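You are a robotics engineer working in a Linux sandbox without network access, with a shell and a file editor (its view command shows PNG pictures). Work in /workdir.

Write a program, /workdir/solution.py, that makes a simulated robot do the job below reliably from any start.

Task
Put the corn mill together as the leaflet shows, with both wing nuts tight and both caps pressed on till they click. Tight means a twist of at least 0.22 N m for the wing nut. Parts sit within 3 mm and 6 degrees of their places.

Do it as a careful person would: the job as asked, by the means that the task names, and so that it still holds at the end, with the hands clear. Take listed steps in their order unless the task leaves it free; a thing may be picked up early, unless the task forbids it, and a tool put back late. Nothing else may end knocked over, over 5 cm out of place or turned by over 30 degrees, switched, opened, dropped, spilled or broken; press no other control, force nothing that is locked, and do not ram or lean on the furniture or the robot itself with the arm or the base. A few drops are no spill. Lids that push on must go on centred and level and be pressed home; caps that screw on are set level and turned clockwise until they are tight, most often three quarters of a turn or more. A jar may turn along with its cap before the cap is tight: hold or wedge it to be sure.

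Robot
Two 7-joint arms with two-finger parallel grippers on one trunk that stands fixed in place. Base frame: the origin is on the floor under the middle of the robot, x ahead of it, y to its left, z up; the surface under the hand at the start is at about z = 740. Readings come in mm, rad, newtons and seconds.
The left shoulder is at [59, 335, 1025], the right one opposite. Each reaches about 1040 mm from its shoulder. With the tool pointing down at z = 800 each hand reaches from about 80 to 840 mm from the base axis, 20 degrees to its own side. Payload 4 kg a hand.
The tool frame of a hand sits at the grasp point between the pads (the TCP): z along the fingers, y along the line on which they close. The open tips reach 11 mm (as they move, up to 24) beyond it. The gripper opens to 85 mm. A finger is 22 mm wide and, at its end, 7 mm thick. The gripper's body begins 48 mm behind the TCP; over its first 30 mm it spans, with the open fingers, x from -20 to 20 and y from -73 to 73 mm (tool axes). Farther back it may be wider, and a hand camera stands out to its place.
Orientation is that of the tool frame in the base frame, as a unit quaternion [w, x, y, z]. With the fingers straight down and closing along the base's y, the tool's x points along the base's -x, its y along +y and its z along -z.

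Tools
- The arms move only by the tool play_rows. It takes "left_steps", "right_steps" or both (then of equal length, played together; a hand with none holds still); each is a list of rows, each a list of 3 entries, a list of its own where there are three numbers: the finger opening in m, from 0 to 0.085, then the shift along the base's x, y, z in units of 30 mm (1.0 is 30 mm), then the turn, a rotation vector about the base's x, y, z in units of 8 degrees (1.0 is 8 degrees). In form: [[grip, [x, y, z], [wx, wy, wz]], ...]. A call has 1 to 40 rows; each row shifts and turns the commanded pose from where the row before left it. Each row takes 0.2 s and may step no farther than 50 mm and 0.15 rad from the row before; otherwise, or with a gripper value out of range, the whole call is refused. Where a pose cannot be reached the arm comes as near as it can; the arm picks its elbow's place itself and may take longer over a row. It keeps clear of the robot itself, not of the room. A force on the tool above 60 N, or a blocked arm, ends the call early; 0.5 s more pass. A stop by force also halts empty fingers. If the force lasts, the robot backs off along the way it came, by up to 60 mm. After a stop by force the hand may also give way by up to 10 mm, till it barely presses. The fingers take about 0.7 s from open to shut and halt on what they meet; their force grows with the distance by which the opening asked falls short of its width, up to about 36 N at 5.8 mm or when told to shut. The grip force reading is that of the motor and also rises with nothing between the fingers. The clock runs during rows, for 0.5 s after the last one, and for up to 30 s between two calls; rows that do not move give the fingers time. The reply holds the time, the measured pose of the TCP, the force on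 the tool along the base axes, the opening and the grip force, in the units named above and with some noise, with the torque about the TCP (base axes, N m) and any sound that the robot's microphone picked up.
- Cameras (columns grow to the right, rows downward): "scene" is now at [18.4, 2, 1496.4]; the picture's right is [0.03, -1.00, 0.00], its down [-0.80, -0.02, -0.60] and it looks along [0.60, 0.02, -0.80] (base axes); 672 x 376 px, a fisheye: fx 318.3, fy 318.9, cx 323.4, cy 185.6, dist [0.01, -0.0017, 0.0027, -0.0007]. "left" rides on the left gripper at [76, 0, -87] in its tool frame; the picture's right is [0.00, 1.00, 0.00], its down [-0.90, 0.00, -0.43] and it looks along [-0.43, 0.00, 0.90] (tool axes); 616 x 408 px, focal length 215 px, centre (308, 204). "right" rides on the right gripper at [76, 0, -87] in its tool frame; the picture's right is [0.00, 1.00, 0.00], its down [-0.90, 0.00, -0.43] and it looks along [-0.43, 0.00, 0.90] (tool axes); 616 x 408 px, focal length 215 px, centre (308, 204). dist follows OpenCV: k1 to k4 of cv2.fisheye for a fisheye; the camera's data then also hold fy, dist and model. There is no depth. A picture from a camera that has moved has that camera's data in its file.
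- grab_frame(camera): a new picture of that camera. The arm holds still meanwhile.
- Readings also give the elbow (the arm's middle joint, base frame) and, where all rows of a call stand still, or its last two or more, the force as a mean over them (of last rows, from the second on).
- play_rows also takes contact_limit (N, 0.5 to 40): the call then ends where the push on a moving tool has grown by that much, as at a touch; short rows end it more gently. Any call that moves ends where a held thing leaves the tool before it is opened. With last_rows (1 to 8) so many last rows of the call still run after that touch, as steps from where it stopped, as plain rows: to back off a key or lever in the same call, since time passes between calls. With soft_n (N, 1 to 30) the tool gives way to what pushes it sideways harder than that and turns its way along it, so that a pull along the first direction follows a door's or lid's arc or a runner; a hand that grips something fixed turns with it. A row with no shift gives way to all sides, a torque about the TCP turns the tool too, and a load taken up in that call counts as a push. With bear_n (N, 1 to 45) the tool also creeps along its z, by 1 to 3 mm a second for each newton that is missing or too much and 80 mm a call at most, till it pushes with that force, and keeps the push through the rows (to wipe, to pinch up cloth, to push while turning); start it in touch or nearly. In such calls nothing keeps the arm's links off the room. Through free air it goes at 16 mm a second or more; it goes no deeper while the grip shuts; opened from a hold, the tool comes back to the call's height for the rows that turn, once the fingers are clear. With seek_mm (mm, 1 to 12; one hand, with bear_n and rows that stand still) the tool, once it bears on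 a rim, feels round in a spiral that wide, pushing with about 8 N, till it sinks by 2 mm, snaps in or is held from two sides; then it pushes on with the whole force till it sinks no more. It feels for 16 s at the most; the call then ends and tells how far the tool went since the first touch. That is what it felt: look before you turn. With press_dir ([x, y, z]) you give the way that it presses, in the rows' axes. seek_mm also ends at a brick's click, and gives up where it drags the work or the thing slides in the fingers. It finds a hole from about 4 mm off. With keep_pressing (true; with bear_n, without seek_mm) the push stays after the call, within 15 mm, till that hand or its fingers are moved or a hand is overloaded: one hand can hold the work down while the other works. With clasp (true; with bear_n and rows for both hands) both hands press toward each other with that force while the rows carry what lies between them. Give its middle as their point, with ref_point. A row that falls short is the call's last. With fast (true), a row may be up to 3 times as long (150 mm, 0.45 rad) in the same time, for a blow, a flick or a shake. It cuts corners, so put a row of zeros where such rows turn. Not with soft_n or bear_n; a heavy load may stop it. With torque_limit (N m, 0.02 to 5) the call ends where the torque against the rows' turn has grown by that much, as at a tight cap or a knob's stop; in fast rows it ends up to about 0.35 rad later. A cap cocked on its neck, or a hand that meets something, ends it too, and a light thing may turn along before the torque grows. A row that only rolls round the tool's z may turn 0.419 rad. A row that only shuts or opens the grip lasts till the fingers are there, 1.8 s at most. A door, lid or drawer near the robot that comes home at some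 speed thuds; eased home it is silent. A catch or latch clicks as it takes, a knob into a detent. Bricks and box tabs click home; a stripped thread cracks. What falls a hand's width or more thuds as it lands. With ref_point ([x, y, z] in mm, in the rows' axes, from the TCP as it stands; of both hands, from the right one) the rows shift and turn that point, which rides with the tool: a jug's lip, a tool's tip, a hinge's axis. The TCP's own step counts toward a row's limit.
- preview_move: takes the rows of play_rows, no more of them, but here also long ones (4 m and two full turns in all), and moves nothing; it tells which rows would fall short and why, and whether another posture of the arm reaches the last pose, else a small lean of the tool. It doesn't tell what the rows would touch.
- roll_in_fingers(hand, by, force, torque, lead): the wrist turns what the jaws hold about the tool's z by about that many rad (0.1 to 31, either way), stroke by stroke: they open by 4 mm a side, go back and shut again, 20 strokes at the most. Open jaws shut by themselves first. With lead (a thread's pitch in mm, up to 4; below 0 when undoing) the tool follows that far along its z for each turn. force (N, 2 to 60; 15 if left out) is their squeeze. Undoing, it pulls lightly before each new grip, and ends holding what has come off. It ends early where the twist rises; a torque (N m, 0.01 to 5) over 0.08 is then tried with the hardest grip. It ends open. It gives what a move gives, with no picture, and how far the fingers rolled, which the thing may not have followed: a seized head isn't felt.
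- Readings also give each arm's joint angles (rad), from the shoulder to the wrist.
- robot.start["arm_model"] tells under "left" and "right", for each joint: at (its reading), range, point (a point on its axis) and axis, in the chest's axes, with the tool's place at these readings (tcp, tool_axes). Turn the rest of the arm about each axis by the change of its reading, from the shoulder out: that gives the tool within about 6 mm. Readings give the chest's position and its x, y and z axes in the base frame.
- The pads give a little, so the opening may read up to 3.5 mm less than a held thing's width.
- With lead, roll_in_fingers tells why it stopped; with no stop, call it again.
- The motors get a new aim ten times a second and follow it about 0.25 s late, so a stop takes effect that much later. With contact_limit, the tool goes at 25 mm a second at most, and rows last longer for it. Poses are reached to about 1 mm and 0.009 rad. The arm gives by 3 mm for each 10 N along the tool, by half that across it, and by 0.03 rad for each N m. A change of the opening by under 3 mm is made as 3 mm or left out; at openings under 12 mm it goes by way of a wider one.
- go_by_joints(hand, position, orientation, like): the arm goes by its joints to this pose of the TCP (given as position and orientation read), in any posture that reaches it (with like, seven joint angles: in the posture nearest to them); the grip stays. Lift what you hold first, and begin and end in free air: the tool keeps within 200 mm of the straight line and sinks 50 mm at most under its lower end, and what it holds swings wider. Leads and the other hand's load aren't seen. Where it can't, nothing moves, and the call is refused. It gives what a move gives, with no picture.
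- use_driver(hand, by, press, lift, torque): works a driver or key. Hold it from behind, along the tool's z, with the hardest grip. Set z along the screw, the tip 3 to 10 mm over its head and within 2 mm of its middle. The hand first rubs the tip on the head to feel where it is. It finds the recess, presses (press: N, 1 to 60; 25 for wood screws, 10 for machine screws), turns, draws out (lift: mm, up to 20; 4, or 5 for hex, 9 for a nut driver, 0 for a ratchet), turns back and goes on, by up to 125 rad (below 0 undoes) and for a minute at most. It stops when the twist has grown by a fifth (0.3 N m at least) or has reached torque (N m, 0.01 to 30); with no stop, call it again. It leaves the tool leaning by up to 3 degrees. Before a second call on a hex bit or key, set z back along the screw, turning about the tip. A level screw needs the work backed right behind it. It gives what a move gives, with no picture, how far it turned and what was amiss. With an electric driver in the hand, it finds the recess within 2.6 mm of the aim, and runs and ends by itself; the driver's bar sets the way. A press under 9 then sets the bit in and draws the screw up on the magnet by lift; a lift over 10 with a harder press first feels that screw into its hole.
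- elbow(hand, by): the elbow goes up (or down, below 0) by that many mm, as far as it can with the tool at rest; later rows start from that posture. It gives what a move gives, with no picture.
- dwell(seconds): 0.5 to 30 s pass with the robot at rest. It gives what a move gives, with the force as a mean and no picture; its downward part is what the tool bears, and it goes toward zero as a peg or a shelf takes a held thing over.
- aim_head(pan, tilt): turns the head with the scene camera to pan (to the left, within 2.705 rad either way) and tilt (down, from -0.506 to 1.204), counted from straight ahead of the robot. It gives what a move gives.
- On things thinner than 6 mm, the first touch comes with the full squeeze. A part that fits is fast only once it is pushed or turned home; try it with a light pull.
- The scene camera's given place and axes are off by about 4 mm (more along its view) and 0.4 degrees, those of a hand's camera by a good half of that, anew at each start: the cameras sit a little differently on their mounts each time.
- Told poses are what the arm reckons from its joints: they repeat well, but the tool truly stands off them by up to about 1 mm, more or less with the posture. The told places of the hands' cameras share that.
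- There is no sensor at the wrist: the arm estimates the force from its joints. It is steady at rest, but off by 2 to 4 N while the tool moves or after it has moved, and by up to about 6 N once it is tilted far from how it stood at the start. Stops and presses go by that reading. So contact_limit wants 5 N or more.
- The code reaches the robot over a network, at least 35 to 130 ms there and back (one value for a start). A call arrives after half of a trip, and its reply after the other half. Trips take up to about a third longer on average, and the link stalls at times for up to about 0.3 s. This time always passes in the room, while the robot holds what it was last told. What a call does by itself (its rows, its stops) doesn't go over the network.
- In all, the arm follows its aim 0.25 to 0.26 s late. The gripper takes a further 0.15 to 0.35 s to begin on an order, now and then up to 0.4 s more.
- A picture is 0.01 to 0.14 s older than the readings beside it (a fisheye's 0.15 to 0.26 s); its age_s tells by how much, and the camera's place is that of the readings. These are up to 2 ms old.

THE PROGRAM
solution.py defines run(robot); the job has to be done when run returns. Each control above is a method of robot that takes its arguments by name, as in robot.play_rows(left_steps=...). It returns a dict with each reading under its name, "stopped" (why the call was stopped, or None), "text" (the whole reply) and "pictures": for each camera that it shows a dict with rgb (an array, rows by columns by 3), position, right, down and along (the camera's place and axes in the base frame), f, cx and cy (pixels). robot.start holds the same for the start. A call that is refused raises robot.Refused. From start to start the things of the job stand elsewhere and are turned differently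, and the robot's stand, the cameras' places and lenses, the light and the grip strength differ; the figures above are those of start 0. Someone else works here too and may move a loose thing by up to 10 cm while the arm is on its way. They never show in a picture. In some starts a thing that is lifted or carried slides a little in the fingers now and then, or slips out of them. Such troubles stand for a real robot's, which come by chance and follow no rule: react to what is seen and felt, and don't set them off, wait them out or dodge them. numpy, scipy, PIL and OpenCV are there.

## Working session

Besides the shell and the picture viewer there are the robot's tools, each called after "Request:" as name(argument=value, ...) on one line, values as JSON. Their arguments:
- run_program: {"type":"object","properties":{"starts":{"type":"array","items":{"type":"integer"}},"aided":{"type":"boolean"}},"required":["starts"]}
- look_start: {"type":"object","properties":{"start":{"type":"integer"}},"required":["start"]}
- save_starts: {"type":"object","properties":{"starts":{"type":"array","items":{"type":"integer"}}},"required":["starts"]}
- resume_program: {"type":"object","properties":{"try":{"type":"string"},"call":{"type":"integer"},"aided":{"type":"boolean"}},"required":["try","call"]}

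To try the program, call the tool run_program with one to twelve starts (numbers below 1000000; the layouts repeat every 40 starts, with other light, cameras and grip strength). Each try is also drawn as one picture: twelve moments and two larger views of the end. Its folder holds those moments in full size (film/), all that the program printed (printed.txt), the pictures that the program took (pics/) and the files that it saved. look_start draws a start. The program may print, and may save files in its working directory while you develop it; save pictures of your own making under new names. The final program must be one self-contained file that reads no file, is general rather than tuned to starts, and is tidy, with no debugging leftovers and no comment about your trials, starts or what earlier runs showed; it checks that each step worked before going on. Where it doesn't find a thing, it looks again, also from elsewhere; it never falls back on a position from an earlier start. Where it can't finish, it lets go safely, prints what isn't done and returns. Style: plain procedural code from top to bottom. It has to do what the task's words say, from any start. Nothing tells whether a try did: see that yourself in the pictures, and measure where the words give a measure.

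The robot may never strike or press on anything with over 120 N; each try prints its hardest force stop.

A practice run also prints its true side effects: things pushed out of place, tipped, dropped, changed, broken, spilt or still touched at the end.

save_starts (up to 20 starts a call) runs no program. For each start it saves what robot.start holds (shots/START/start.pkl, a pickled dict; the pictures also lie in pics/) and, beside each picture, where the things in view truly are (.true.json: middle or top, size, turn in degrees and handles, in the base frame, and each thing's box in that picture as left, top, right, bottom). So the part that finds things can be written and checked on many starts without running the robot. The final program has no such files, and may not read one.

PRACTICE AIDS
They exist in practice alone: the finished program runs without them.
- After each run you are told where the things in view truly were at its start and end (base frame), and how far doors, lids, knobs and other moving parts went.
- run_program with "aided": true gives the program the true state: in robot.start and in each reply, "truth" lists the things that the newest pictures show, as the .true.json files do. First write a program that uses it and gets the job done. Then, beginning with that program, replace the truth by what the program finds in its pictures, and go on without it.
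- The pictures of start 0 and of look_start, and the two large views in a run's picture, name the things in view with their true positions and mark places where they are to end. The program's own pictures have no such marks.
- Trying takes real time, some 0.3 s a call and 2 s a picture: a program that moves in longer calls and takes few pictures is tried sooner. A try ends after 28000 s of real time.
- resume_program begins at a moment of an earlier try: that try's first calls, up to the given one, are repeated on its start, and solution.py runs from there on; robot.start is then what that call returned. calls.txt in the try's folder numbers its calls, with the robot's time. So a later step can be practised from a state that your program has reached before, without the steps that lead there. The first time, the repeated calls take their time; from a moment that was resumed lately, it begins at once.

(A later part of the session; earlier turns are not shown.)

```bash
cd /workdir/dev; ls; wc -l src/*; cat src/10_parts* src/20_fit*
```

```text
ba.py
bias.py
build.py
core.py
dbg.py
dims.py
ed.py
kin.py
lg
lib0.py
meas.py
mont.py
slid.py
src
src_021
src_023
st
stats.py
t1.py
t10.py
t11.py
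t12.py
t2.py
t3.py
t4.py
t5.py
t6.py
t7.py
t8.py
t9.py
t_main.py
t_small.py
t_survey.py
t_x.py
things1.pkl
tr.py
tune.py
vw.py
zc.py
   288 src/10_parts.py
   216 src/20_fit.py
   290 src/30_find.py
   310 src/40_arm.py
   104 src/50_survey.py
   370 src/60_pick.py
   336 src/70_fit_on.py
   169 src/80_fasten.py
   105 src/90_job.py
  2188 total
"""Puts the corn mill together in the leaflet's order.

Every part has a small solid model. The models' edges are fitted to the pictures
of the hand cameras to find a part, to see how it sits in the fingers and to see
that it is home. Lengths are mm, angles degrees, poses 4 x 4 matrices.
"""
import collections
import itertools
import pickle  # DBG
import re

import cv2
import numpy as np
from scipy.spatial.transform import Rotation

cv2.setNumThreads(1)

TABLE, MAT = 740.0, 750.0
UP = np.array([0.0, 0.0, 1.0])


# ---------------------------------------------------------------- poses

def pose(x=0.0, y=0.0, z=0.0, yaw=0.0, pitch=0.0):
    c, s = np.cos(np.radians(yaw)), np.sin(np.radians(yaw))
    cp, sp = np.cos(np.radians(pitch)), np.sin(np.radians(pitch))
    return np.array([[c * cp, -s, c * sp, x], [s * cp, c, s * sp, y],
                     [-sp, 0, cp, z], [0, 0, 0, 1.0]])


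def inverse(frame):
    return np.linalg.inv(frame)


def apply(frame, points):
    return np.asarray(points) @ frame[:3, :3].T + frame[:3, 3]


def shifted(frame, by):
    return pose(*by) @ frame


def turned(frame, rotation_vector, about):
    turn = np.eye(4)
    turn[:3, :3] = cv2.Rodrigues(np.radians(rotation_vector).astype(float))[0]
    turn[:3, 3] = about - turn[:3, :3] @ about
    return turn @ frame


def turn_between(a, b):
    return Rotation.from_matrix(b[:3, :3] @ a[:3, :3].T).as_rotvec(degrees=True)


def yaw_of(frame):
    return np.degrees(np.arctan2(-frame[0, 1], frame[1, 1]))


def heading_of(frame):
    """Like yaw_of, for a part that may be rolled about its x."""
    return np.degrees(np.arctan2(frame[1, 0], frame[0, 0]))


def roll_of(frame):
    return np.degrees(np.arctan2(frame[2, 1], frame[2, 2]))


def is_lying(frame):
    return frame[2, 2] < 0.8


def wrap(angle, period=360.0):
    return (angle + period / 2) % period - period / 2


def length(vectors):
    return np.sqrt(np.einsum('...i,...i', vectors, vectors))


def unit(vectors):
    return vectors / (length(vectors)[..., None] + 1e-9)


# ---------------------------------------------------------------- solid models

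def rod(radius, z0, z1, x=0.0, top=None):
    return {'x': x, 'r': (radius, top or radius), 'z': (z0, z1)}


def slab(corners, z0, z1, top=None):
    corners = np.array([corners, top or corners], float)
    normals = unit(np.roll(corners[0], -1, 0) - corners[0]) @ [[0, -1], [1, 0]]
    return {'corners': corners, 'normals': normals, 'offsets': (normals * corners).sum(2).T, 'z': (z0, z1)}


def oblong(long, wide, x=0.0, y=0.0):
    a, b = long / 2, wide / 2
    return [(x + a, y - b), (x + a, y + b), (x - a, y + b), (x - a, y - b)]


def block(long, wide, z0, z1, x=0.0, y=0.0):
    return slab(oblong(long, wide, x, y), z0, z1)


def wing(side):
    root, belly, tip = (oblong(long, 3.8, side * x) for long, x in ((4, 6.5), (10.4, 13.6), (6, 13.9)))
    return [slab(root, 2.2, 14.9, belly), slab(belly, 14.9, 19.8, tip)]


def hole(shape):
    return dict(shape, hole=True)


POST_X, PIN_X, WEIGHT_X = 98.0, 90.0, -48.0
OCTAGON = [(115.5, -30), (115.5, 30), (60, 61.5), (-60, 61.5),
           (-115.5, 30), (-115.5, -30), (-60, -61.5), (60, -61.5)]

# Each part from the middle of its foot; a hole cuts the shapes that come before it.
SHAPES = {
    'base': [slab(OCTAGON, 0, 15.4), rod(23, 15.4, 22), block(19.7, 19.7, 22, 31),
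             rod(3.9, 15.4, 164.5, POST_X), rod(3.9, 15.4, 164.5, -POST_X)],
    'pan': [rod(76, 0, 36), hole(rod(73, 3, 37)), hole(rod(24.6, -1, 3.01))],
    'bed stone': [rod(49.8, 0, 23.5), rod(12.8, 23.5, 38), hole(rod(7.3, 10, 39))],
    'bush': [rod(11, 12, 20), rod(6.7, 0, 12), hole(rod(5.2, -1, 21))],
    'spindle': [rod(4.9, 0, 110), block(12, 12, 20, 37.5), block(7, 7, 110, 132.5),
                rod(2.8, 132.5, 143.5)],
    'runner stone': [rod(49.9, 0, 23.5), rod(27.3, 23.5, 38), hole(rod(21.2, -1, 39)),
                     rod(13.2, 24, 38), block(44, 8, 24, 38), hole(block(12.8, 12.8, -1, 39))],
    'worm': [rod(11, 2, 26), rod(9.3, 0, 30), hole(rod(5.3, -1, 31))],
    'hopper': [rod(52, 44, 60), rod(32, 14, 44, top=51.5), rod(32, 0, 14), hole(rod(49, 44, 61)),
               hole(rod(29, 14, 44.01, top=49)), hole(rod(29, -1, 14.01))],
    'tube': [rod(8.9, 0, 122), hole(rod(4.9, -1, 123))],
    'bridge': [block(228, 32, 0, 10), hole(rod(7.3, -1, 11)),
               hole(rod(4.6, -1, 11, POST_X)), hole(rod(4.6, -1, 11, -POST_X))],
    'washer': [rod(8, 0, 1.6), hole(rod(4.3, -1, 3))],
    'wing nut': [*wing(1), *wing(-1), rod(8.2, 0, 11.8), hole(rod(4.7, -1, 12))],
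    'crank': [block(148, 13.8, 15.2, 22, 26), rod(15.6, 14.5, 33.8, WEIGHT_X), rod(11, 0, 22),
              rod(3.9, 22, 66.5, PIN_X), rod(2.3, 66.5, 75, PIN_X), hole(block(7.4, 7.4, -1, 23))],
    'black cap': [rod(10.1, 0, 15)],
    'grip': [rod(11.9, 5, 43.8), rod(8, 0, 5), hole(rod(4.2, -1, 45))],
    'blue cap': [rod(7.1, 0, 12.6)],
    'mat': [block(868, 315, TABLE - MAT, 0, y=-60)],
    'post': [rod(3.9, 110, 164.5)],
}
SOLIDS = {kind: [shape for shape in SHAPES[kind] if 'hole' not in shape] for kind in SHAPES}


def shape_distance(shape, points):
    z0, z1 = shape['z']
    z = points[..., 2]
    if 'r' in shape:
        flat = np.sqrt((points[..., 0] - shape['x']) ** 2 + points[..., 1] ** 2)
        flat = flat - np.interp(z, shape['z'], shape['r'])
    else:
        share = np.clip((z - z0) / (z1 - z0), 0, 1)
        flat = np.max([points[..., 0] * a + points[..., 1] * b - low - (high - low) * share
                       for (a, b), (low, high) in zip(shape['normals'], shape['offsets'])], 0)
    return np.maximum(flat, np.maximum(z0 - z, z - z1))


def part_distance(kind, points):
    """About how far points of the part's frame are from it; below 0 inside."""
    distance = np.inf
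    for shape in SHAPES[kind]:
        if 'hole' in shape:
            distance = np.maximum(distance, -shape_distance(shape, points))
        else:
            distance = np.minimum(distance, shape_distance(shape, points))
    return distance


def contour(shape, z, spacing, most=36):
    """Points round a shape at the height z, with their outward normals."""
    if 'r' in shape:
        radius = np.interp(z, shape['z'], shape['r'])
        count = int(np.clip(2 * np.pi * radius / spacing, 12, 2 * most))
        angles = np.arange(count) * 2 * np.pi / count
        normals = np.c_[np.cos(angles), np.sin(angles)]
        points = normals * radius + [shape['x'], 0]
    else:
        points, normals = [], []
        low, high = shape['corners']
        corners = low + (high - low) * np.interp(z, shape['z'], (0, 1))
        for a, b, normal in zip(corners, np.roll(corners, -1, 0), shape['normals']):
            count = int(np.clip(length(b - a) / spacing, 4, most))
            points += [a + (b - a) * (i + 1) / (count + 1) for i in range(count)]
            normals += [normal] * count
    return np.c_[points, np.full(len(points), z)], np.c_[normals, np.zeros(len(points))]


def level_edges(kind):
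    """Points and directions of the edges that are level when the part stands."""
    heights = sorted({round(z, 1) for shape in SHAPES[kind] for z in shape['z']})
    found = []
    for shape, z in itertools.product(SHAPES[kind], heights):
        if shape['z'][0] <= z <= shape['z'][1]:
            points, normals = contour(shape, z, 1.8)
            inside = sum(part_distance(kind, points + a * normals + b * UP) < 0
                         for a in (-0.4, 0.4) for b in (-0.15, 0.15))
            found.append(np.c_[points, np.cross(UP, normals)][inside % 2 == 1])
    return np.unique(np.vstack(found).round(3), axis=0)


def upright_edges(kind, eye):
    """Corners and flanks of the part's solids, as seen from eye in its frame."""
    found = [np.zeros((0, 6))]
    for solid in SOLIDS[kind]:
        z0, z1 = solid['z']
        if z1 - z0 < 5:
            continue
        if 'r' in solid:
            middle = np.array([solid['x'], 0])
            toward = eye[:2] - middle
            spread = np.arccos(min(1.0, max(solid['r']) / (length(toward) + 1e-9)))
            angles = np.arctan2(toward[1], toward[0]) + np.array([-spread, spread])
            sides = np.c_[np.cos(angles), np.sin(angles)] if spread > 0.3 else []
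            lines = [[middle + side * r for r in solid['r']] for side in sides]
        else:
            lines = zip(*solid['corners'])
        count = int(min((z1 - z0) / 2.5, 30))
        for low, high in lines:
            a, b = np.r_[low, z0], np.r_[high, z1]
            points = np.linspace(a, b, count + 2)[1:-1]
            if abs(unit(eye - a) @ unit(b - a)) < 0.985:
                found.append(np.c_[points, np.tile(unit(b - a), (count, 1))])
    return np.vstack(found)


def hull_points(kind):
    """Points all over the part's outside, to keep the hand clear of it."""
    found = []
    for solid in SOLIDS[kind]:
        z0, z1 = solid['z']
        found += [contour(solid, z, 6)[0] for z in np.linspace(z0, z1, int((z1 - z0) / 12) + 2)]
    return np.vstack(found)


EDGES = {kind: level_edges(kind) for kind in SHAPES}
HULLS = {kind: hull_points(kind) for kind in SHAPES}
HEIGHTS = {kind: HULLS[kind][:, 2].max() for kind in SHAPES}
RADII = {kind: length(HULLS[kind][:, :2]).max() for kind in SHAPES}


def middle_of(kind, frame):
    return apply(frame, HEIGHTS[kind] / 2 * UP)


def lowest(kind, frame):
    return apply(frame, HULLS[kind])[:, 2].min()


def resting(kind, place, level, roll=0.0):
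    """The pose of a part that rests on a level with its middle over place, rolled about its x."""
    frame = pose(*place[:2])
    frame = turned(frame, [roll, 0, 0], middle_of(kind, frame))
    return shifted(frame, (level - lowest(kind, frame)) * UP)


def tip_reach(gap):
    """How far the finger tips reach beyond the TCP; they swing on 57 mm links."""
    return 24 - 57 + np.sqrt(57 ** 2 - (gap / 2 - 6) ** 2)


def hand_boxes(gap):
    """Boxes (x0, y0, z0, x1, y1, z1) round half of the hand and its camera, the finger tip first."""
    tip, inner = tip_reach(gap), gap / 2
    return np.array([
        (-11, inner, tip - 38, 11, inner + 7, tip),
        (-11, inner, tip - 45, 11, inner + 15, tip - 16),
        (-19, inner, -48, 19, inner + 32, tip - 38),
        (-19, min(inner, inner / 2 + 4), -48, 19, min(inner + 48, 73), tip - 50),
        (-20, -73, -78, 20, 73, -48),
        (-38, -73, -105, 38, 73, -78),
        (-46, -46, -250, 46, 46, -105),
        (-65, -65, -380, 65, 65, -250),
        (61, -15, -118, 99, 15, -82),
        (0, -48, -185, 75, 48, -140)])


def hand_distance(points, gap):
    """About how far points of the tool frame are from the hand."""
    folded = np.array([points[..., 0].ravel(), abs(points[..., 1]).ravel(), points[..., 2].ravel()])
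    distances = [np.maximum(box[:3] - folded, folded - box[3:]).max(0) for box in hand_boxes(gap)[..., None]]
    return np.min(distances, 0).reshape(points.shape[:-1])


def hand_depths(tool, gap):
    """The height of the lowest point of each of the hand's boxes."""
    return tool[2, 3] + (hand_boxes(gap).reshape(-1, 2, 3) * tool[2, :3]).min(1).sum(1)


# ---------------------------------------------------------------- fitting models to pictures

def packed(image):
    """An image of values under 8 in 16 bits, as sample takes it."""
    return np.int16(image * 4096)


def make_view(picture, tool=None, gap=85.0, mount=np.eye(4)):
    """A picture with its camera's pose; mount corrects the pose that is told."""
    camera = pose(*picture['position'])
    axes = np.c_[picture['right'], picture['down'], picture['along']]
    camera[:3, :3] = Rotation.from_matrix(axes).as_matrix()
    rgb = packed(cv2.GaussianBlur(np.float32(picture['rgb']) / 255, (0, 0), 0.7))
    return {'rgb': rgb, 'camera': camera @ mount, 'tool': tool, 'gap': gap, 'load': [], 'fields': {},
            'focal': np.array([picture['f'], picture.get('fy', picture['f'])]),
            'centre': np.array([picture['cx'], picture['cy']]) - 0.5,
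            'fisheye': picture['dist'] if picture.get('model') == 'fisheye' else None}


def project(view, points):
    axes, eye = view['camera'][:3, :3].T, view['camera'][:3, 3:]
    x, y, z = axes @ points.reshape(-1, 3).T - axes @ eye
    if view['fisheye'] is None:
        scale = 1 / np.maximum(z, 1.0)
    else:
        radius = np.hypot(x, y) + 1e-9
        angle = np.arctan2(radius, z)
        scale = angle * np.polyval([*view['fisheye'][::-1], 1], angle ** 2) / radius
    pixels = [centre + focal * side * scale for centre, focal, side in zip(view['centre'], view['focal'], (x, y))]
    return np.stack(pixels, -1).reshape(points.shape[:-1] + (2,))


def in_frame(view, pixels):
    high, wide, _ = view['rgb'].shape
    return (abs(pixels[..., 0] - wide / 2) < wide / 2 - 6) & (abs(pixels[..., 1] - high / 2) < high / 2 - 6)


def sample(image, pixels):
    flat = np.float32(pixels).reshape(-1, 2)
    padded = np.resize(flat, (len(flat) // 1024 + 1, 1024, 2))
    values = cv2.remap(image, padded, None, cv2.INTER_LINEAR, borderMode=cv2.BORDER_REPLICATE)
    values = np.float32(values.reshape(-1, *image.shape[2:])[:len(flat)]) / 4096
    return values.reshape(pixels.shape[:-1] + image.shape[2:])


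def in_sight(view, points, things):
    """Which points are in the picture and hidden neither by the hand and its load nor by things."""
    seen = in_frame(view, project(view, points))
    to_eye = view['camera'][:3, 3] - points
    steps = np.r_[0.8, 1.6, np.arange(2.5, 60, 2.5), np.arange(60, 220, 5)]
    steps = np.minimum(steps, length(to_eye)[:, None] - 10)
    rays = points[:, None] + unit(to_eye)[:, None] * steps[..., None]
    for kind, frame in [*things, *view['load']]:
        into = inverse(frame)
        ends, ways = apply(into, points)[:, :2], unit((to_eye @ into[:3, :3].T)[:, :2])
        nearest = ends + ways * np.maximum(-(ends * ways).sum(1), 0)[:, None]
        near = seen & (length(nearest) < RADII[kind] + 1)
        if near.any():
            seen[near] = (part_distance(kind, apply(into, rays[near])) > -0.08).all(1)
    if view['tool'] is not None:
        steps = np.minimum(np.arange(30, 150, 3), length(to_eye)[:, None] - 1)
        rays = view['camera'][:3, 3] - unit(to_eye)[:, None] * steps[..., None]
        local = apply(inverse(view['tool']), rays[seen])
        seen[seen] = (hand_distance(local, view['gap']) > 0.9).all(1)
    return seen


def visible_edges(view, kind, frame, others=()):
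    """Points and directions, in the part's frame, of the edges that the view shows."""
    eye = apply(inverse(frame), view['camera'][:3, 3])
    edges = np.vstack([EDGES[kind], upright_edges(kind, eye)])
    return edges[in_sight(view, apply(frame, edges[:, :3]), [(kind, frame), *others])]


def edge_pixels(view, edges, frame):
    """Where edges fall in the picture, and the directions across them."""
    pixels = project(view, apply(frame, edges[:, :3]))
    along = project(view, apply(frame, edges[:, :3] + 0.2 * edges[:, 3:])) - pixels
    return pixels, unit(along) @ [[0, -1], [1, 0]]


def contrast_image(rgb):
    """Brightness and two colour differences, on a scale that shade changes little."""
    mix = np.float32([[0.33, 0.34, 0.33], [0.8, -0.8, 0], [0.3, 0.3, -0.6]])
    return cv2.transform(cv2.log(rgb + np.float32(0.1)), mix)


def edge_directions(image):
    """For each pixel, how clearly an edge runs there and its doubled angle."""
    gx = cv2.Scharr(image, -1, 1, 0, scale=1 / 32)
    gy = cv2.Scharr(image, -1, 0, 1, scale=1 / 32)
    xx, yy, xy = (np.einsum('ijc,ijc->ij', a, b) for a, b in ((gx, gx), (gy, gy), (gx, gy)))
    return np.dstack([xx - yy, 2 * xy]) / (xx + yy + 0.04 ** 2)[..., None]


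def edge_field(view, blur):
    if blur not in view['fields']:
        field = edge_directions(contrast_image(np.float32(view['rgb']) / 4096))
        view['fields'][blur] = packed(cv2.GaussianBlur(field, (0, 0), blur))
    return view['fields'][blur]


def edge_scores(view, edges, frame, shifts, blur):
    """For each shift of the part, or of its points one by one, the summed agreement of its edges with the picture."""
    across = edge_pixels(view, edges, frame)[1]
    doubled = np.c_[across[:, 0] ** 2 - across[:, 1] ** 2, 2 * across[:, 0] * across[:, 1]]
    pixels = project(view, apply(frame, edges[:, :3]) + shifts.reshape(len(shifts), -1, 3))
    return np.einsum('spc,pc->s', sample(edge_field(view, blur), pixels), doubled)


def match(views, kind, frame, others=()):
    """From 0 to 1: how well the pictures show the part at this pose."""
    total, count = 0.0, 0
    for view in views:
        edges = visible_edges(view, kind, frame, others)
        total += edge_scores(view, edges, frame, np.zeros((1, 3)), 0.5)[0]
        count += len(edges)
    return total / max(count, 12)


def edge_offsets(view, pixels, across, reach):
    """How many pixels off the picture's edge lies at each point, and its weight."""
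    steps = np.arange(-reach - 1, reach + 1.01, 0.25)
    lines = pixels[:, None] + steps[:, None] * across[:, None]
    along = across[:, None] @ [[0, -1], [1, 0]]
    colours = sum(sample(view['rgb'], lines + k * along) for k in (-1, 0, 1)) / 3
    change = (colours[:, 4:] - colours[:, :-4]) / (colours.mean((1, 2))[:, None, None] + 0.1)
    slope = length(change + 1.5 * (change - change.mean(2, keepdims=True))) / 1.7
    steps, middle = steps[3:-3], slope[:, 1:-1]
    peaks = (middle >= slope[:, :-2]) & (middle > slope[:, 2:])
    best = (peaks * np.sqrt(middle) * np.exp(-(steps / reach) ** 2)).argmax(1)
    rows = np.arange(len(pixels))
    strength = middle[rows, best] * peaks[rows, best]
    crest = np.maximum(middle - 0.75 * strength[:, None], 0) * (abs(steps - steps[best, None]) < 1.1)
    offsets = (crest * steps).sum(1) / (crest.sum(1) + 1e-9)
    return offsets, strength ** 2 / (strength ** 2 + 0.08 ** 2)


def edge_equations(view, edges, frame, pivot, reach):
    """Weighted linear equations for the shift and the turn about pivot that fit a view."""
    pixels, across = edge_pixels(view, edges, frame)
    offsets, weights = edge_offsets(view, pixels, across, reach)
    points = apply(frame, edges[:, :3])
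    by_shift = np.stack([((project(view, points + 0.1 * axis) - pixels) * across).sum(1) / 0.1
                         for axis in np.eye(3)], 1)
    by_turn = np.radians(np.cross(points - pivot, by_shift))
    weights = np.sqrt(weights / (1 + (offsets / (0.3 * reach)) ** 2))
    return np.c_[by_shift, by_turn] * weights[:, None], offsets * weights


def group_edges(view, group, frame, others):
    """Like visible_edges, for parts (kind, pose in frame) that move as one."""
    placed = [(kind, frame @ local) for kind, local in group]
    found = []
    for i, (_, local) in enumerate(group):
        edges = visible_edges(view, *placed[i], [*others, *placed[:i], *placed[i + 1:]])
        found.append(np.c_[apply(local, edges[:, :3]), edges[:, 3:] @ local[:3, :3].T])
    return np.vstack(found)


def refine(views, kind, frame, slack, others=(), axes=None, reaches=(4, 3, 2, 2, 1.5, 1.5), riders=()):
    """Fits the pose; slack tells how freely it shifts along and turns about the axes."""
    axes = pose(*frame[:3, 3]) if axes is None else axes
    basis = np.kron(np.eye(2), axes[:3, :3]) * slack
    group = [(name, inverse(frame) @ place) for name, place in [(kind, frame), *riders]]
    moved = np.zeros(6)
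    for step, reach in enumerate(reaches):
        if step % 3 == 0:
            edges = [group_edges(view, group, frame, others) for view in views]
        equations = [edge_equations(view, shown, frame, axes[:3, 3], reach)
                     for view, shown in zip(views, edges)]
        a = np.vstack([rows for rows, _ in equations]) @ basis
        b = np.concatenate([values for _, values in equations])
        change = np.linalg.solve(a.T @ a + np.eye(6), a.T @ b - moved)
        moved += change
        change = basis @ change
        frame = shifted(turned(frame, change[3:], axes[:3, 3]), change[:3])
    return frame


def search(views, kind, frame, span, step, turns=(0,), others=(), lifts=(0,), blur=1.2):
    """The best pose on a level grid of shifts round frame, with turns about the vertical and lifts."""
    line = np.arange(-span, span + 0.01, step)
    shifts = np.array(list(itertools.product(line, line, lifts)))
    best = (-np.inf, frame)
    for turn in turns:
        trial = turned(frame, turn * UP, middle_of(kind, frame))
        edges = [visible_edges(view, kind, trial, others) for view in views]
        edges = [shown[::len(shown) // 150 + 1] for shown in edges]
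        scores = sum(edge_scores(view, shown, trial, shifts, blur) for view, shown in zip(views, edges))
        scores = scores / max(sum(map(len, edges)), 12)
        if scores.max() > best[0]:
            best = (scores.max(), shifted(trial, shifts[scores.argmax()]))
    return best[1]


def fit_mount(views, kind, frame):
    """The correction of a camera's told pose that makes its views of a standing part agree, and the part's pose."""
    edges = [visible_edges(view, kind, frame) for view in views]
    stiffness = np.diag(1 / np.repeat([2.0, 0.2, 20.0], 3) ** 2)
    mount, moved = np.eye(4), np.zeros(9)
    for reach in (7, 6, 5, 4, 3, 3, 2, 2, 1.5, 1.5):
        normal, right = stiffness, -stiffness @ moved
        for view, shown in zip(views, edges):
            camera = view['camera'] @ mount
            rows, values = edge_equations(dict(view, camera=camera), shown, frame, frame[:3, 3], reach)
            about_eye = rows[:, 3:] + np.radians(np.cross(frame[:3, 3] - camera[:3, 3], rows[:, :3]))
            a = np.c_[-rows[:, :3] @ camera[:3, :3], -about_eye @ camera[:3, :3], rows[:, [0, 1, 5]]]
            normal, right = normal + a.T @ a, right + a.T @ values
        change = np.linalg.solve(normal, right)
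        moved += change
        mount = mount @ shifted(turned(np.eye(4), change[3:6], np.zeros(3)), change[:3])
        frame = shifted(frame, (*change[6:8], 0)) @ pose(yaw=change[8])
    return mount, frame
```

```bash
cd /workdir/dev; cat src/30_find* src/50_survey*
```

```text
# ---------------------------------------------------------------- finding the parts

# raised: height of its foot over the mat; period: the turn after which it looks the same
# (0 if round); usual: the match of a true fit; circles: telling ones, as (radius, height).
Look = collections.namedtuple('Look', 'count colour raised period usual circles')
LOOKS = {
    'base': Look(1, 'red', 0, 180, 0.65, [(23, 22), (40, 15)]),
    'bridge': Look(1, 'red', 7, 180, 0.75, [(7.3, 10), (16, 10)]),
    'crank': Look(1, 'red', 0, 360, 0.65, [(11, 22)]),
    'pan': Look(1, None, 0, 0, 0.65, [(75, 36), (24.6, 2)]),
    'hopper': Look(1, None, 0, 0, 0.65, [(51, 60), (29, 5)]),
    'runner stone': Look(1, None, 0, 180, 0.65, [(50, 23.5), (21.2, 38)]),
    'bed stone': Look(1, None, 0, 0, 0.7, [(50, 23.5), (7.3, 38)]),
    'tube': Look(2, 'black', 0, 0, 0.7, [(9, 122), (9, 60)]),
    'worm': Look(1, 'green', 0, 0, 0.7, [(10, 28)]),
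    'blue cap': Look(1, 'blue', 0, 0, 0.73, [(7.1, 8)]),
    'black cap': Look(1, 'black', 0, 0, 0.78, [(10, 8)]),
    'grip': Look(1, 'brown', 0, 0, 0.72, [(12, 44)]),
    'bush': Look(2, 'brown', 0, 0, 0.66, [(11, 20)]),
    'wing nut': Look(2, 'brown', 0, 180, 0.48, [(8.2, 11)]),
    'spindle': Look(1, None, 0, 90, 0.4, []),
    'washer': Look(2, None, 7, 0, 0.58, [(8, 1.6), (4.3, 1.6)]),
}

# The rolls at which a part comes to rest when it has fallen over.
ROLLS = {'wing nut': (90, 128), 'bush': (72, 90, 180), 'worm': (90,), 'grip': (90, 180),
         'black cap': (90, 180), 'blue cap': (90, 180), 'tube': (90,), 'spindle': (90,)}

# The mat's rails, pegs, socket and rest as (x, y, long, wide, high) in its own frame,
# and which of them are made for which parts: the first places to look at.
FIXTURES = [(-50, -170, 8, 44, 7), (90, -170, 8, 44, 7), (200, -170, 8, 30, 7), (250, -170, 8, 30, 7),
            (-85, -110, 7, 7, 9), (-35, -110, 7, 7, 9), (20, -110, 7, 7, 10), (170, 50, 20, 20, 17),
            (230, 50, 7, 7, 11), (285, 50, 7, 7, 11), (335, 50, 7, 7, 10), (235, -30, 5, 5, 9),
            (320, -30, 8, 30, 15)]
HOLDERS = {'bridge': [(20, -170)], 'washer': [(200, -170), (250, -170)],
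           'tube': [(230, 50), (285, 50)], 'spindle': [(170, 50)],
           'bush': [(-85, -110), (-35, -110)], 'worm': [(20, -110)], 'grip': [(335, 50)]}
MAT_CLOUD = np.vstack([contour(SHAPES['mat'][0], 0, 3, 300)[0],
                       *(contour(block(long, wide, 0, high, x, y), high, 2)[0] for x, y, long, wide, high in FIXTURES)])
CELL = 2.0
FAIR, SURE = 0.55, 0.85
METALS = ('bush', 'wing nut')
SLENDER = ('spindle', 'tube')
CAPS = ('black cap', 'blue cap')
SMALL = ('bush', 'worm', 'wing nut', 'grip', *CAPS)


def colour_map(view, colour):
    """From 0 to 1, how much each pixel has the colour; the bright pixels count as white."""
    if colour not in view['fields']:
        rgb = np.float32(view['rgb']) / 16
        pixels = rgb[::4, ::4].reshape(-1, 3)
        pixels = pixels[pixels.max(1) < 250]
        white = np.median(pixels[pixels.sum(1) >= np.percentile(pixels.sum(1), 75)], 0)
        r, g, b = cv2.split(np.log((rgb + 8) / (white + 8)))
        margin = {'red': lambda: np.minimum(r - 2 * g + b, r - g) - 0.2,
                  'brown': lambda: np.minimum(np.minimum(g - b - 0.2, r - g + 0.05), 2 * g - b - r + 0.25),
                  'green': lambda: np.minimum(g - r - 0.15, g - b),
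                  'blue': lambda: np.minimum(b - g - 0.22, g - r),
                  'black': lambda: (cv2.morphologyEx(r, cv2.MORPH_BLACKHAT, np.ones((71, 71))) - 0.6) / 3
                  }[colour]()
        view['fields'][colour] = packed(np.clip(margin / 0.15, 0, 1))
    return view['fields'][colour]


def colour_share(view, kind, frame, others=()):
    """How much of the part's place in the picture has its colour."""
    points = apply(frame, HULLS[kind][::len(HULLS[kind]) // 60 + 1] * 0.8)
    points = points[in_sight(view, points, others)]
    return sample(colour_map(view, LOOKS[kind].colour), project(view, points)).sum() / max(len(points), 5)


def likeness(views, kind, frame, others=()):
    """About 1 where the pictures show the part at this pose; glare may hide a metal's colour."""
    score = match(views, kind, frame, others) / LOOKS[kind].usual
    if LOOKS[kind].colour:
        least = 0.7 if kind in METALS else 0.2
        score *= min(1.0, least + 2 * max(colour_share(view, kind, frame, others) for view in views))
    return score


def outlook(view, points):
    """How well a view is placed to show points: near, from above and past the hand."""
    pixels, to_eye = project(view, points), view['camera'][:3, 3] - points
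    free = in_frame(view, pixels) & ((pixels[..., 1] < 245) | (view['tool'] is None))
    return free * (view['focal'][0] * to_eye[..., 2] / length(to_eye) ** 2) ** 2


def best_views(views, kind, place, roll=0):
    ends = np.array([place, place + (10 if roll else HEIGHTS[kind]) * UP])
    return sorted(views, key=lambda view: -outlook(view, ends).min())[:3 if LOOKS[kind].circles else 5]


def slender_places(views, kind, region, roll):
    """The places in region (x0, y0, x1, y1), best first, with a thin part's flanks."""
    fits = []
    for place in itertools.product(*(np.arange(region[i] + 25, region[i + 2], 60) for i in (0, 1)), [MAT]):
        near = best_views(views, kind, np.array(place), roll)
        frame = resting(kind, place, MAT, roll)
        frame = search(near, kind, frame, 30, 3, range(0, 180, 4)) if roll else search(near, kind, frame, 30, 2)
        fits.append((likeness(near, kind, frame), np.r_[middle_of(kind, frame)[:2], MAT]))
    return [place for _, place in sorted(fits, key=lambda fit: -fit[0])]


def circle_score(view, kind, radius, plane):
    """For a grid of middles, how well a view shows a level circle with the part's colour."""
    pixels = project(view, plane)
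    reach = int(radius / CELL) + 3
    v, u = np.mgrid[-reach:reach + 1, -reach:reach + 1]
    ring = np.exp(-(np.hypot(u, v) - radius / CELL) ** 2 / 1.2)
    kernel = ring / ring.sum() * np.exp(2j * np.arctan2(v, u))
    field = edge_directions(contrast_image(sample(view['rgb'], pixels)))
    score = cv2.filter2D(field[..., 0], -1, kernel.real) + cv2.filter2D(field[..., 1], -1, kernel.imag)
    if not LOOKS[kind].colour:
        return score
    side = round(0.85 * radius / CELL) * 2 + 1
    share = cv2.blur(sample(colour_map(view, LOOKS[kind].colour), pixels), (side, side))
    return (score + 0.3) * (share + (0.4 if kind in METALS else 0.1))


def circle_scores(views, kind, feet):
    """For a grid of places, how well the pictures show the part's circles and colour there."""
    total, weights = np.zeros(feet.shape[:2]), np.full(feet.shape[:2], 0.03)
    for view, (radius, height) in itertools.product(views, LOOKS[kind].circles):
        eye = view['camera'][:3, 3]
        near = abs(feet[0, :, 1] - eye[1]) < eye[2] - MAT
        if near.any():
            plane = feet[:, near] + height * UP
            weight = outlook(view, plane)
            total[:, near] += weight * circle_score(view, kind, radius, plane)
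            weights[:, near] += weight
    return total / weights


def colour_scores(views, kind, feet):
    """For a grid of places, how much the pictures show the part's colour just over them."""
    plane = feet + 8 * UP
    weights = [outlook(view, plane) for view in views]
    shares = [sample(colour_map(view, LOOKS[kind].colour), project(view, plane)) for view in views]
    return cv2.GaussianBlur(np.sum(np.multiply(weights, shares), 0) / (sum(weights) + 0.03), (0, 0), 3)


def peak_places(views, kind, region, scores):
    """The places in region (x0, y0, x1, y1), best first, that get the highest scores."""
    x, y = np.mgrid[region[0]:region[2]:CELL, region[1]:region[3]:CELL]
    feet = np.dstack([x, y, np.full_like(x, MAT + LOOKS[kind].raised)])
    score = np.maximum(scores(views, kind, feet), scores(views, kind, feet + (TABLE - MAT) * UP))
    peaks = (score == cv2.dilate(score, np.ones((11, 11)))) & (score > 0.04)
    return feet[peaks][np.argsort(-score[peaks])]


def depth_within(place, kind, frame):
    """How far a place lies within a thing's footprint."""
    footprint = cv2.convexHull(np.float32(apply(frame, HULLS[kind])[:, :2]))
    return cv2.pointPolygonTest(footprint, (float(place[0]), float(place[1])), True)


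def is_taken(place, known):
    return any(depth_within(place, *thing) > -4 for thing in known)


def refine_resting(views, kind, frame, others, free=5.0, height=0.0):
    """Like refine, for a part that may shift by free and turn on what it rests on."""
    lying = is_lying(frame)
    turn = 2 * free if lying or LOOKS[kind].period else 0
    slack = [free, free, max(height, 0.5 * lying), 3 * lying, 0, turn]
    return refine(views, kind, frame, slack, others, pose(*middle_of(kind, frame), heading_of(frame)), (3, 2, 1.5))


def colour_search(views, kind, place, span):
    """The pose near place at which a long part covers most of its colour."""
    line = np.arange(-span, span + 0.01, 4)
    shifts = place + np.array([(x, y, 0) for x in line for y in line])
    hull = HULLS[kind][HULLS[kind][:, 2] < 35][::3] * [0.94, 0.8, 1]
    best = (-1.0, None)
    for yaw in range(0, LOOKS[kind].period, 4):
        points = apply(pose(yaw=yaw), hull) + shifts[:, None]
        shares = sum(sample(colour_map(view, LOOKS[kind].colour), project(view, points)).mean(1) for view in views)
        if shares.max() > best[0]:
            best = (shares.max(), pose(*shifts[shares.argmax()], yaw))
    return best[1]


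def hole_evidence(views, kind, frame):
    """Over 0 if views of the foot of a cap at this pose show its dark hole, under 0 if they show none."""
    rings = [apply(frame, contour(rod(radius, 0, 1), 0, 2)[0]) for radius in (1.3, 0.65 * RADII[kind])]
    evidence = 0.0
    for view in views:
        facing = unit(frame[:3, 3] - view['camera'][:3, 3]) @ frame[:3, 2]
        if facing > 0.5 and in_sight(view, rings[1], []).all():
            inner, outer = (np.log(sample(view['rgb'], project(view, ring)).mean(1) + 0.05) for ring in rings)
            evidence += np.clip(np.percentile(outer, 20) - inner.min() - 0.15, -0.15, 0.2)
    return evidence


def fit_near(views, kind, frame, turns, known):
    """The likeness and pose of a part that rests within a few mm of frame."""
    frame = refine_resting(views, kind, search(views, kind, frame, 8, 2, turns, known), known)
    if kind in CAPS:
        frame = max(frame, frame @ pose(z=HEIGHTS[kind], pitch=180), key=lambda end: hole_evidence(views, kind, end))
    return likeness(views, kind, frame, known), frame


def best_fit(fits):
    return max(fits, key=lambda fit: fit[0])


def levels_at(kind, place, mat):
    """The heights at which a part may rest: on the mat or its rails, or on the table beside it."""
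    depth = np.inf if mat is None else depth_within(place, 'mat', mat)
    return {level for level, possible in ((MAT, depth > -15), (MAT + LOOKS[kind].raised, depth > 0),
                                          (TABLE, depth < 10)) if possible}


def fit_askew(views, kind, fit, known):
    """The better of a fit and the same part raised or tipped, as it is when it rests on something."""
    if is_lying(fit[1]):
        return fit
    slack = [4, 4, 4, 6, 6, 6 * bool(LOOKS[kind].period)]
    frame = refine(views, kind, fit[1], slack, known, pose(*middle_of(kind, fit[1])), (5, 4, 3, 3, 2, 2, 1.5))
    lift = abs(apply(frame, HULLS[kind]) - apply(fit[1], HULLS[kind]))[:, 2].max()
    score = likeness(views, kind, frame, known)
    note('      askew', kind, fit[0], score, lift, frame)  # DBG
    return (score, frame) if lift > 2.5 and score > fit[0] + 0.15 and lowest(kind, frame) > TABLE - 2 else fit


def fit_resting(views, kind, place, known, mat, rolls=(0,)):
    """Like fit_near, for a part turned any way, on the mat or beside it."""
    fits = []
    for level, roll in itertools.product(levels_at(kind, place, mat), rolls):
        frame = resting(kind, place, level, roll)
        turns = range(0, 360 if roll % 180 else LOOKS[kind].period or 1, 4 if roll and kind in SLENDER else 15)
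        if RADII[kind] > 90:
            frame, turns = colour_search(views[:2], kind, frame[:3, 3], 52), (-4, -2, 0, 2, 4)
            frame = search(views, kind, frame, 30, 3, turns, known)
        fits.append(fit_near(views, kind, frame, turns, known))
    return best_fit(fits)


def identify(views, kind, place, known, mat, rolls):
    """Like fit_resting, with a likeness of 0 where another kind of part fits better."""
    views = best_views(views, kind, place, rolls[0])
    score, frame = fit_resting(views, kind, place, known, mat, rolls)
    rivals = [other for other in LOOKS if other != kind and LOOKS[other].colour == LOOKS[kind].colour == 'brown']
    if score > FAIR and any(fit_resting(views, other, place, known, mat)[0] > score for other in rivals):
        return 0.0, frame
    return score, frame


def likely_places(views, kind, region, mat, roll):
    """Places in region (x0, y0, x1, y1) to try, best first, each with a credit for how usual it is."""
    if mat is not None and not roll:
        for holder in HOLDERS.get(kind, []):
            x, y, z = apply(mat, [*holder, 0])
            if region[0] < x < region[2] and region[1] < y < region[3]:
                yield np.array([x, y, z]), 0.2
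    if kind in SLENDER and (roll or not LOOKS[kind].circles):
        places = slender_places(views, kind, region, roll)
    else:
        places = peak_places(views, kind, region, colour_scores if roll else circle_scores)
    for place in places:
        if mat is None or apply(inverse(mat), place)[1] > HULLS['mat'][:, 1].min() - 40:
            yield place, -0.1 if roll else 0.0


def distinct_fits(kind, fits, count):
    """The best count of the fits that are not in each other's way."""
    chosen = []
    for score, frame in sorted(fits, key=lambda fit: -fit[0]):
        if not is_taken(middle_of(kind, frame), [(kind, other) for _, other in chosen]):
            chosen.append((score, frame))
    return chosen[:count]


def find_parts(views, kind, count, region, known, mat=None, fallen=()):
    """The fits of up to count parts of a kind, standing or at the fallen rolls, apart from known things."""
    fits = []
    for rolls in filter(None, [(0,), fallen]):
        places = (likely for likely in likely_places(views, kind, region, mat, rolls[0])
                  if not is_taken(likely[0], known))
        for place, credit in itertools.islice(places, count + (3 if rolls[0] else 7)):
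            score, frame = identify(views, kind, place, known, mat, rolls)
            note('   try', kind, place[:2], round(score, 2), frame)  # DBG
            if score > FAIR and not is_taken(middle_of(kind, frame), known):
                fits = distinct_fits(kind, [*fits, (score + credit, frame)], count)
            if len(fits) == count and fits[-1][0] > SURE:
                return fits
    return fits


# ---------------------------------------------------------------- looking round

def things_of(job, kind):
    return [thing for thing in job['things'] if thing['kind'] == kind]


def look_at(job, hand, target, distance, yaws, slants=(10, 20, 30)):
    """A list with a view of target from the first easy pose, empty if there is none."""
    tools = [eye_pose(target, distance, SIDES[hand] * yaw, lean, slant)
             for yaw in yaws for slant in slants for lean in (0, -15, 15, -30, 30)
             if -30 < slant - lean - CAMERA_LEAN < 1]
    cloud = obstacles(job)
    tools = [tool for tool in tools if tool[2, 3] > MAT + 0.62 * distance and clearance(cloud, tool, 85) > 25]
    costs = [strain(job['arms'][hand], tool) + 0.05 * i for i, tool in enumerate(tools)]
    if min(costs, default=np.inf) == np.inf:
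        return []
    use_hand(job, hand)
    travel(job, hand, tools[np.argmin(costs)], None if job['loads'][hand] else 85.0)
    return [photograph(job, hand)]


def look_round(job, target, distance):
    """Views of a point of the mill, slantwise from two sides that are about at a right angle."""
    views, side = [], 45
    for hand, _ in itertools.product(hands_in_turn(job), range(2)):
        if len(views) < 2:
            side = (yaw_of(views[0]['tool']) if views else side) + 90
            yaws = SIDES[hand] * (side + np.array([0, 180, -20, 160, 20, 200]))
            views += look_at(job, hand, target, distance, yaws, (40, 25))
    if not views:
        raise Trouble('no hand gets a view of the mill')
    return views


def facing_robot(frame):
    """Of a pose and its half turn, the one whose x points to the robot's right."""
    return frame @ pose(yaw=180 * (yaw_of(frame) > 0))


def find_base(job, views):
    """The base's rough pose from the views, or from new ones of the head's camera."""
    robot = job['robot']
    for pan in (0.15, -0.3, 0.6, None):
        for _, frame in find_parts(views, 'base', 1, (250, -450, 950, 550), []):
            return facing_robot(frame)
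        if pan is not None:
            robot.aim_head(pan=pan, tilt=0.95)
            views.append(make_view(robot.grab_frame(camera='scene')['pictures']['scene']))
    raise Trouble('the base of the mill is not in sight')


def look_over(job, hand):
    """Views of a hand's half of the mat; the base, seen from all round, corrects the camera's mount."""
    base = job['base']
    for _ in range(3):
        middle, wide, close = base['pose'][:3, 3], [], []
        for x, y in ((-150, 400), (40, 400), (40, 220), (-150, 220)):
            wide += look_at(job, hand, middle + [x, y * SIDES[hand], 0], 330, range(180, 0, -30))
        for yaw in (270, 180, 90, 0):
            close += look_at(job, hand, middle - [20, 0, 0], 330, yaw + np.array([0, 20, -20, 40]), (15, 5, 25, -5))
        frame = facing_robot(fit_resting(close, 'base', middle, [], None)[1])
        mount, base['pose'] = fit_mount(wide + close, 'base', frame)
        views = [dict(view, camera=view['camera'] @ mount) for view in wide + close]
        matches = [match([view], 'base', base['pose']) for view in views]
        note('mount', hand, mount[:3, 3], turn_between(np.eye(4), mount), base['pose'], np.array(matches))  # DBG
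        if min(matches) > 0.3:
            job['mounts'][hand] = mount
            return views
        park(job, hand)
        base['pose'] = find_base(job, [])
    raise Trouble('the base of the mill cannot be measured')


def around(place, span):
    return (*(place[:2] - span), *(place[:2] + span))


def find_mat(views, base):
    frame = search(views[::2], 'mat', base, 120, 4, np.arange(-30, 30.1, 1.5), blur=2)
    return refine(views, 'mat', frame, [5, 5, 0, 0, 0, 2], reaches=(7, 5, 4, 3, 2, 2))


def survey(job):
    """Finds the base, calibrates the hand cameras on it and finds the loose parts."""
    job['things'] = [{'kind': kind, 'pose': None, 'fitted': kind == 'base',
                      'last place': None, 'confirmed': False, 'misses': []}
                     for kind, look in LOOKS.items() for _ in range(look.count)]
    job['base'] = job['things'][0]
    pictures = job['robot'].start['pictures']
    job['base']['pose'] = find_base(job, [make_view(pictures['scene']),
                                          *(make_view(pictures[hand], tool_now(job, hand)) for hand in SIDES)])
    choose_rests(job)
    views = look_over(job, 'right') + look_over(job, 'left')
    job['mat'] = find_mat(views, job['base']['pose'])
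    outline = apply(job['mat'], HULLS['mat'])[:, :2]
    region = (*(outline.min(0) - 90), *(outline.max(0) + 90))
    for kind in list(LOOKS)[1:]:
        fallen = () if kind in SLENDER else ROLLS.get(kind)
        fits = find_parts(views, kind, LOOKS[kind].count, region, known_things(job), job['mat'], fallen)
        for thing, (_, frame) in zip(things_of(job, kind), fits):
            thing['pose'] = frame
            note('found', kind, _, frame, middle_of(kind, inverse(job['mat']) @ frame))  # DBG
```

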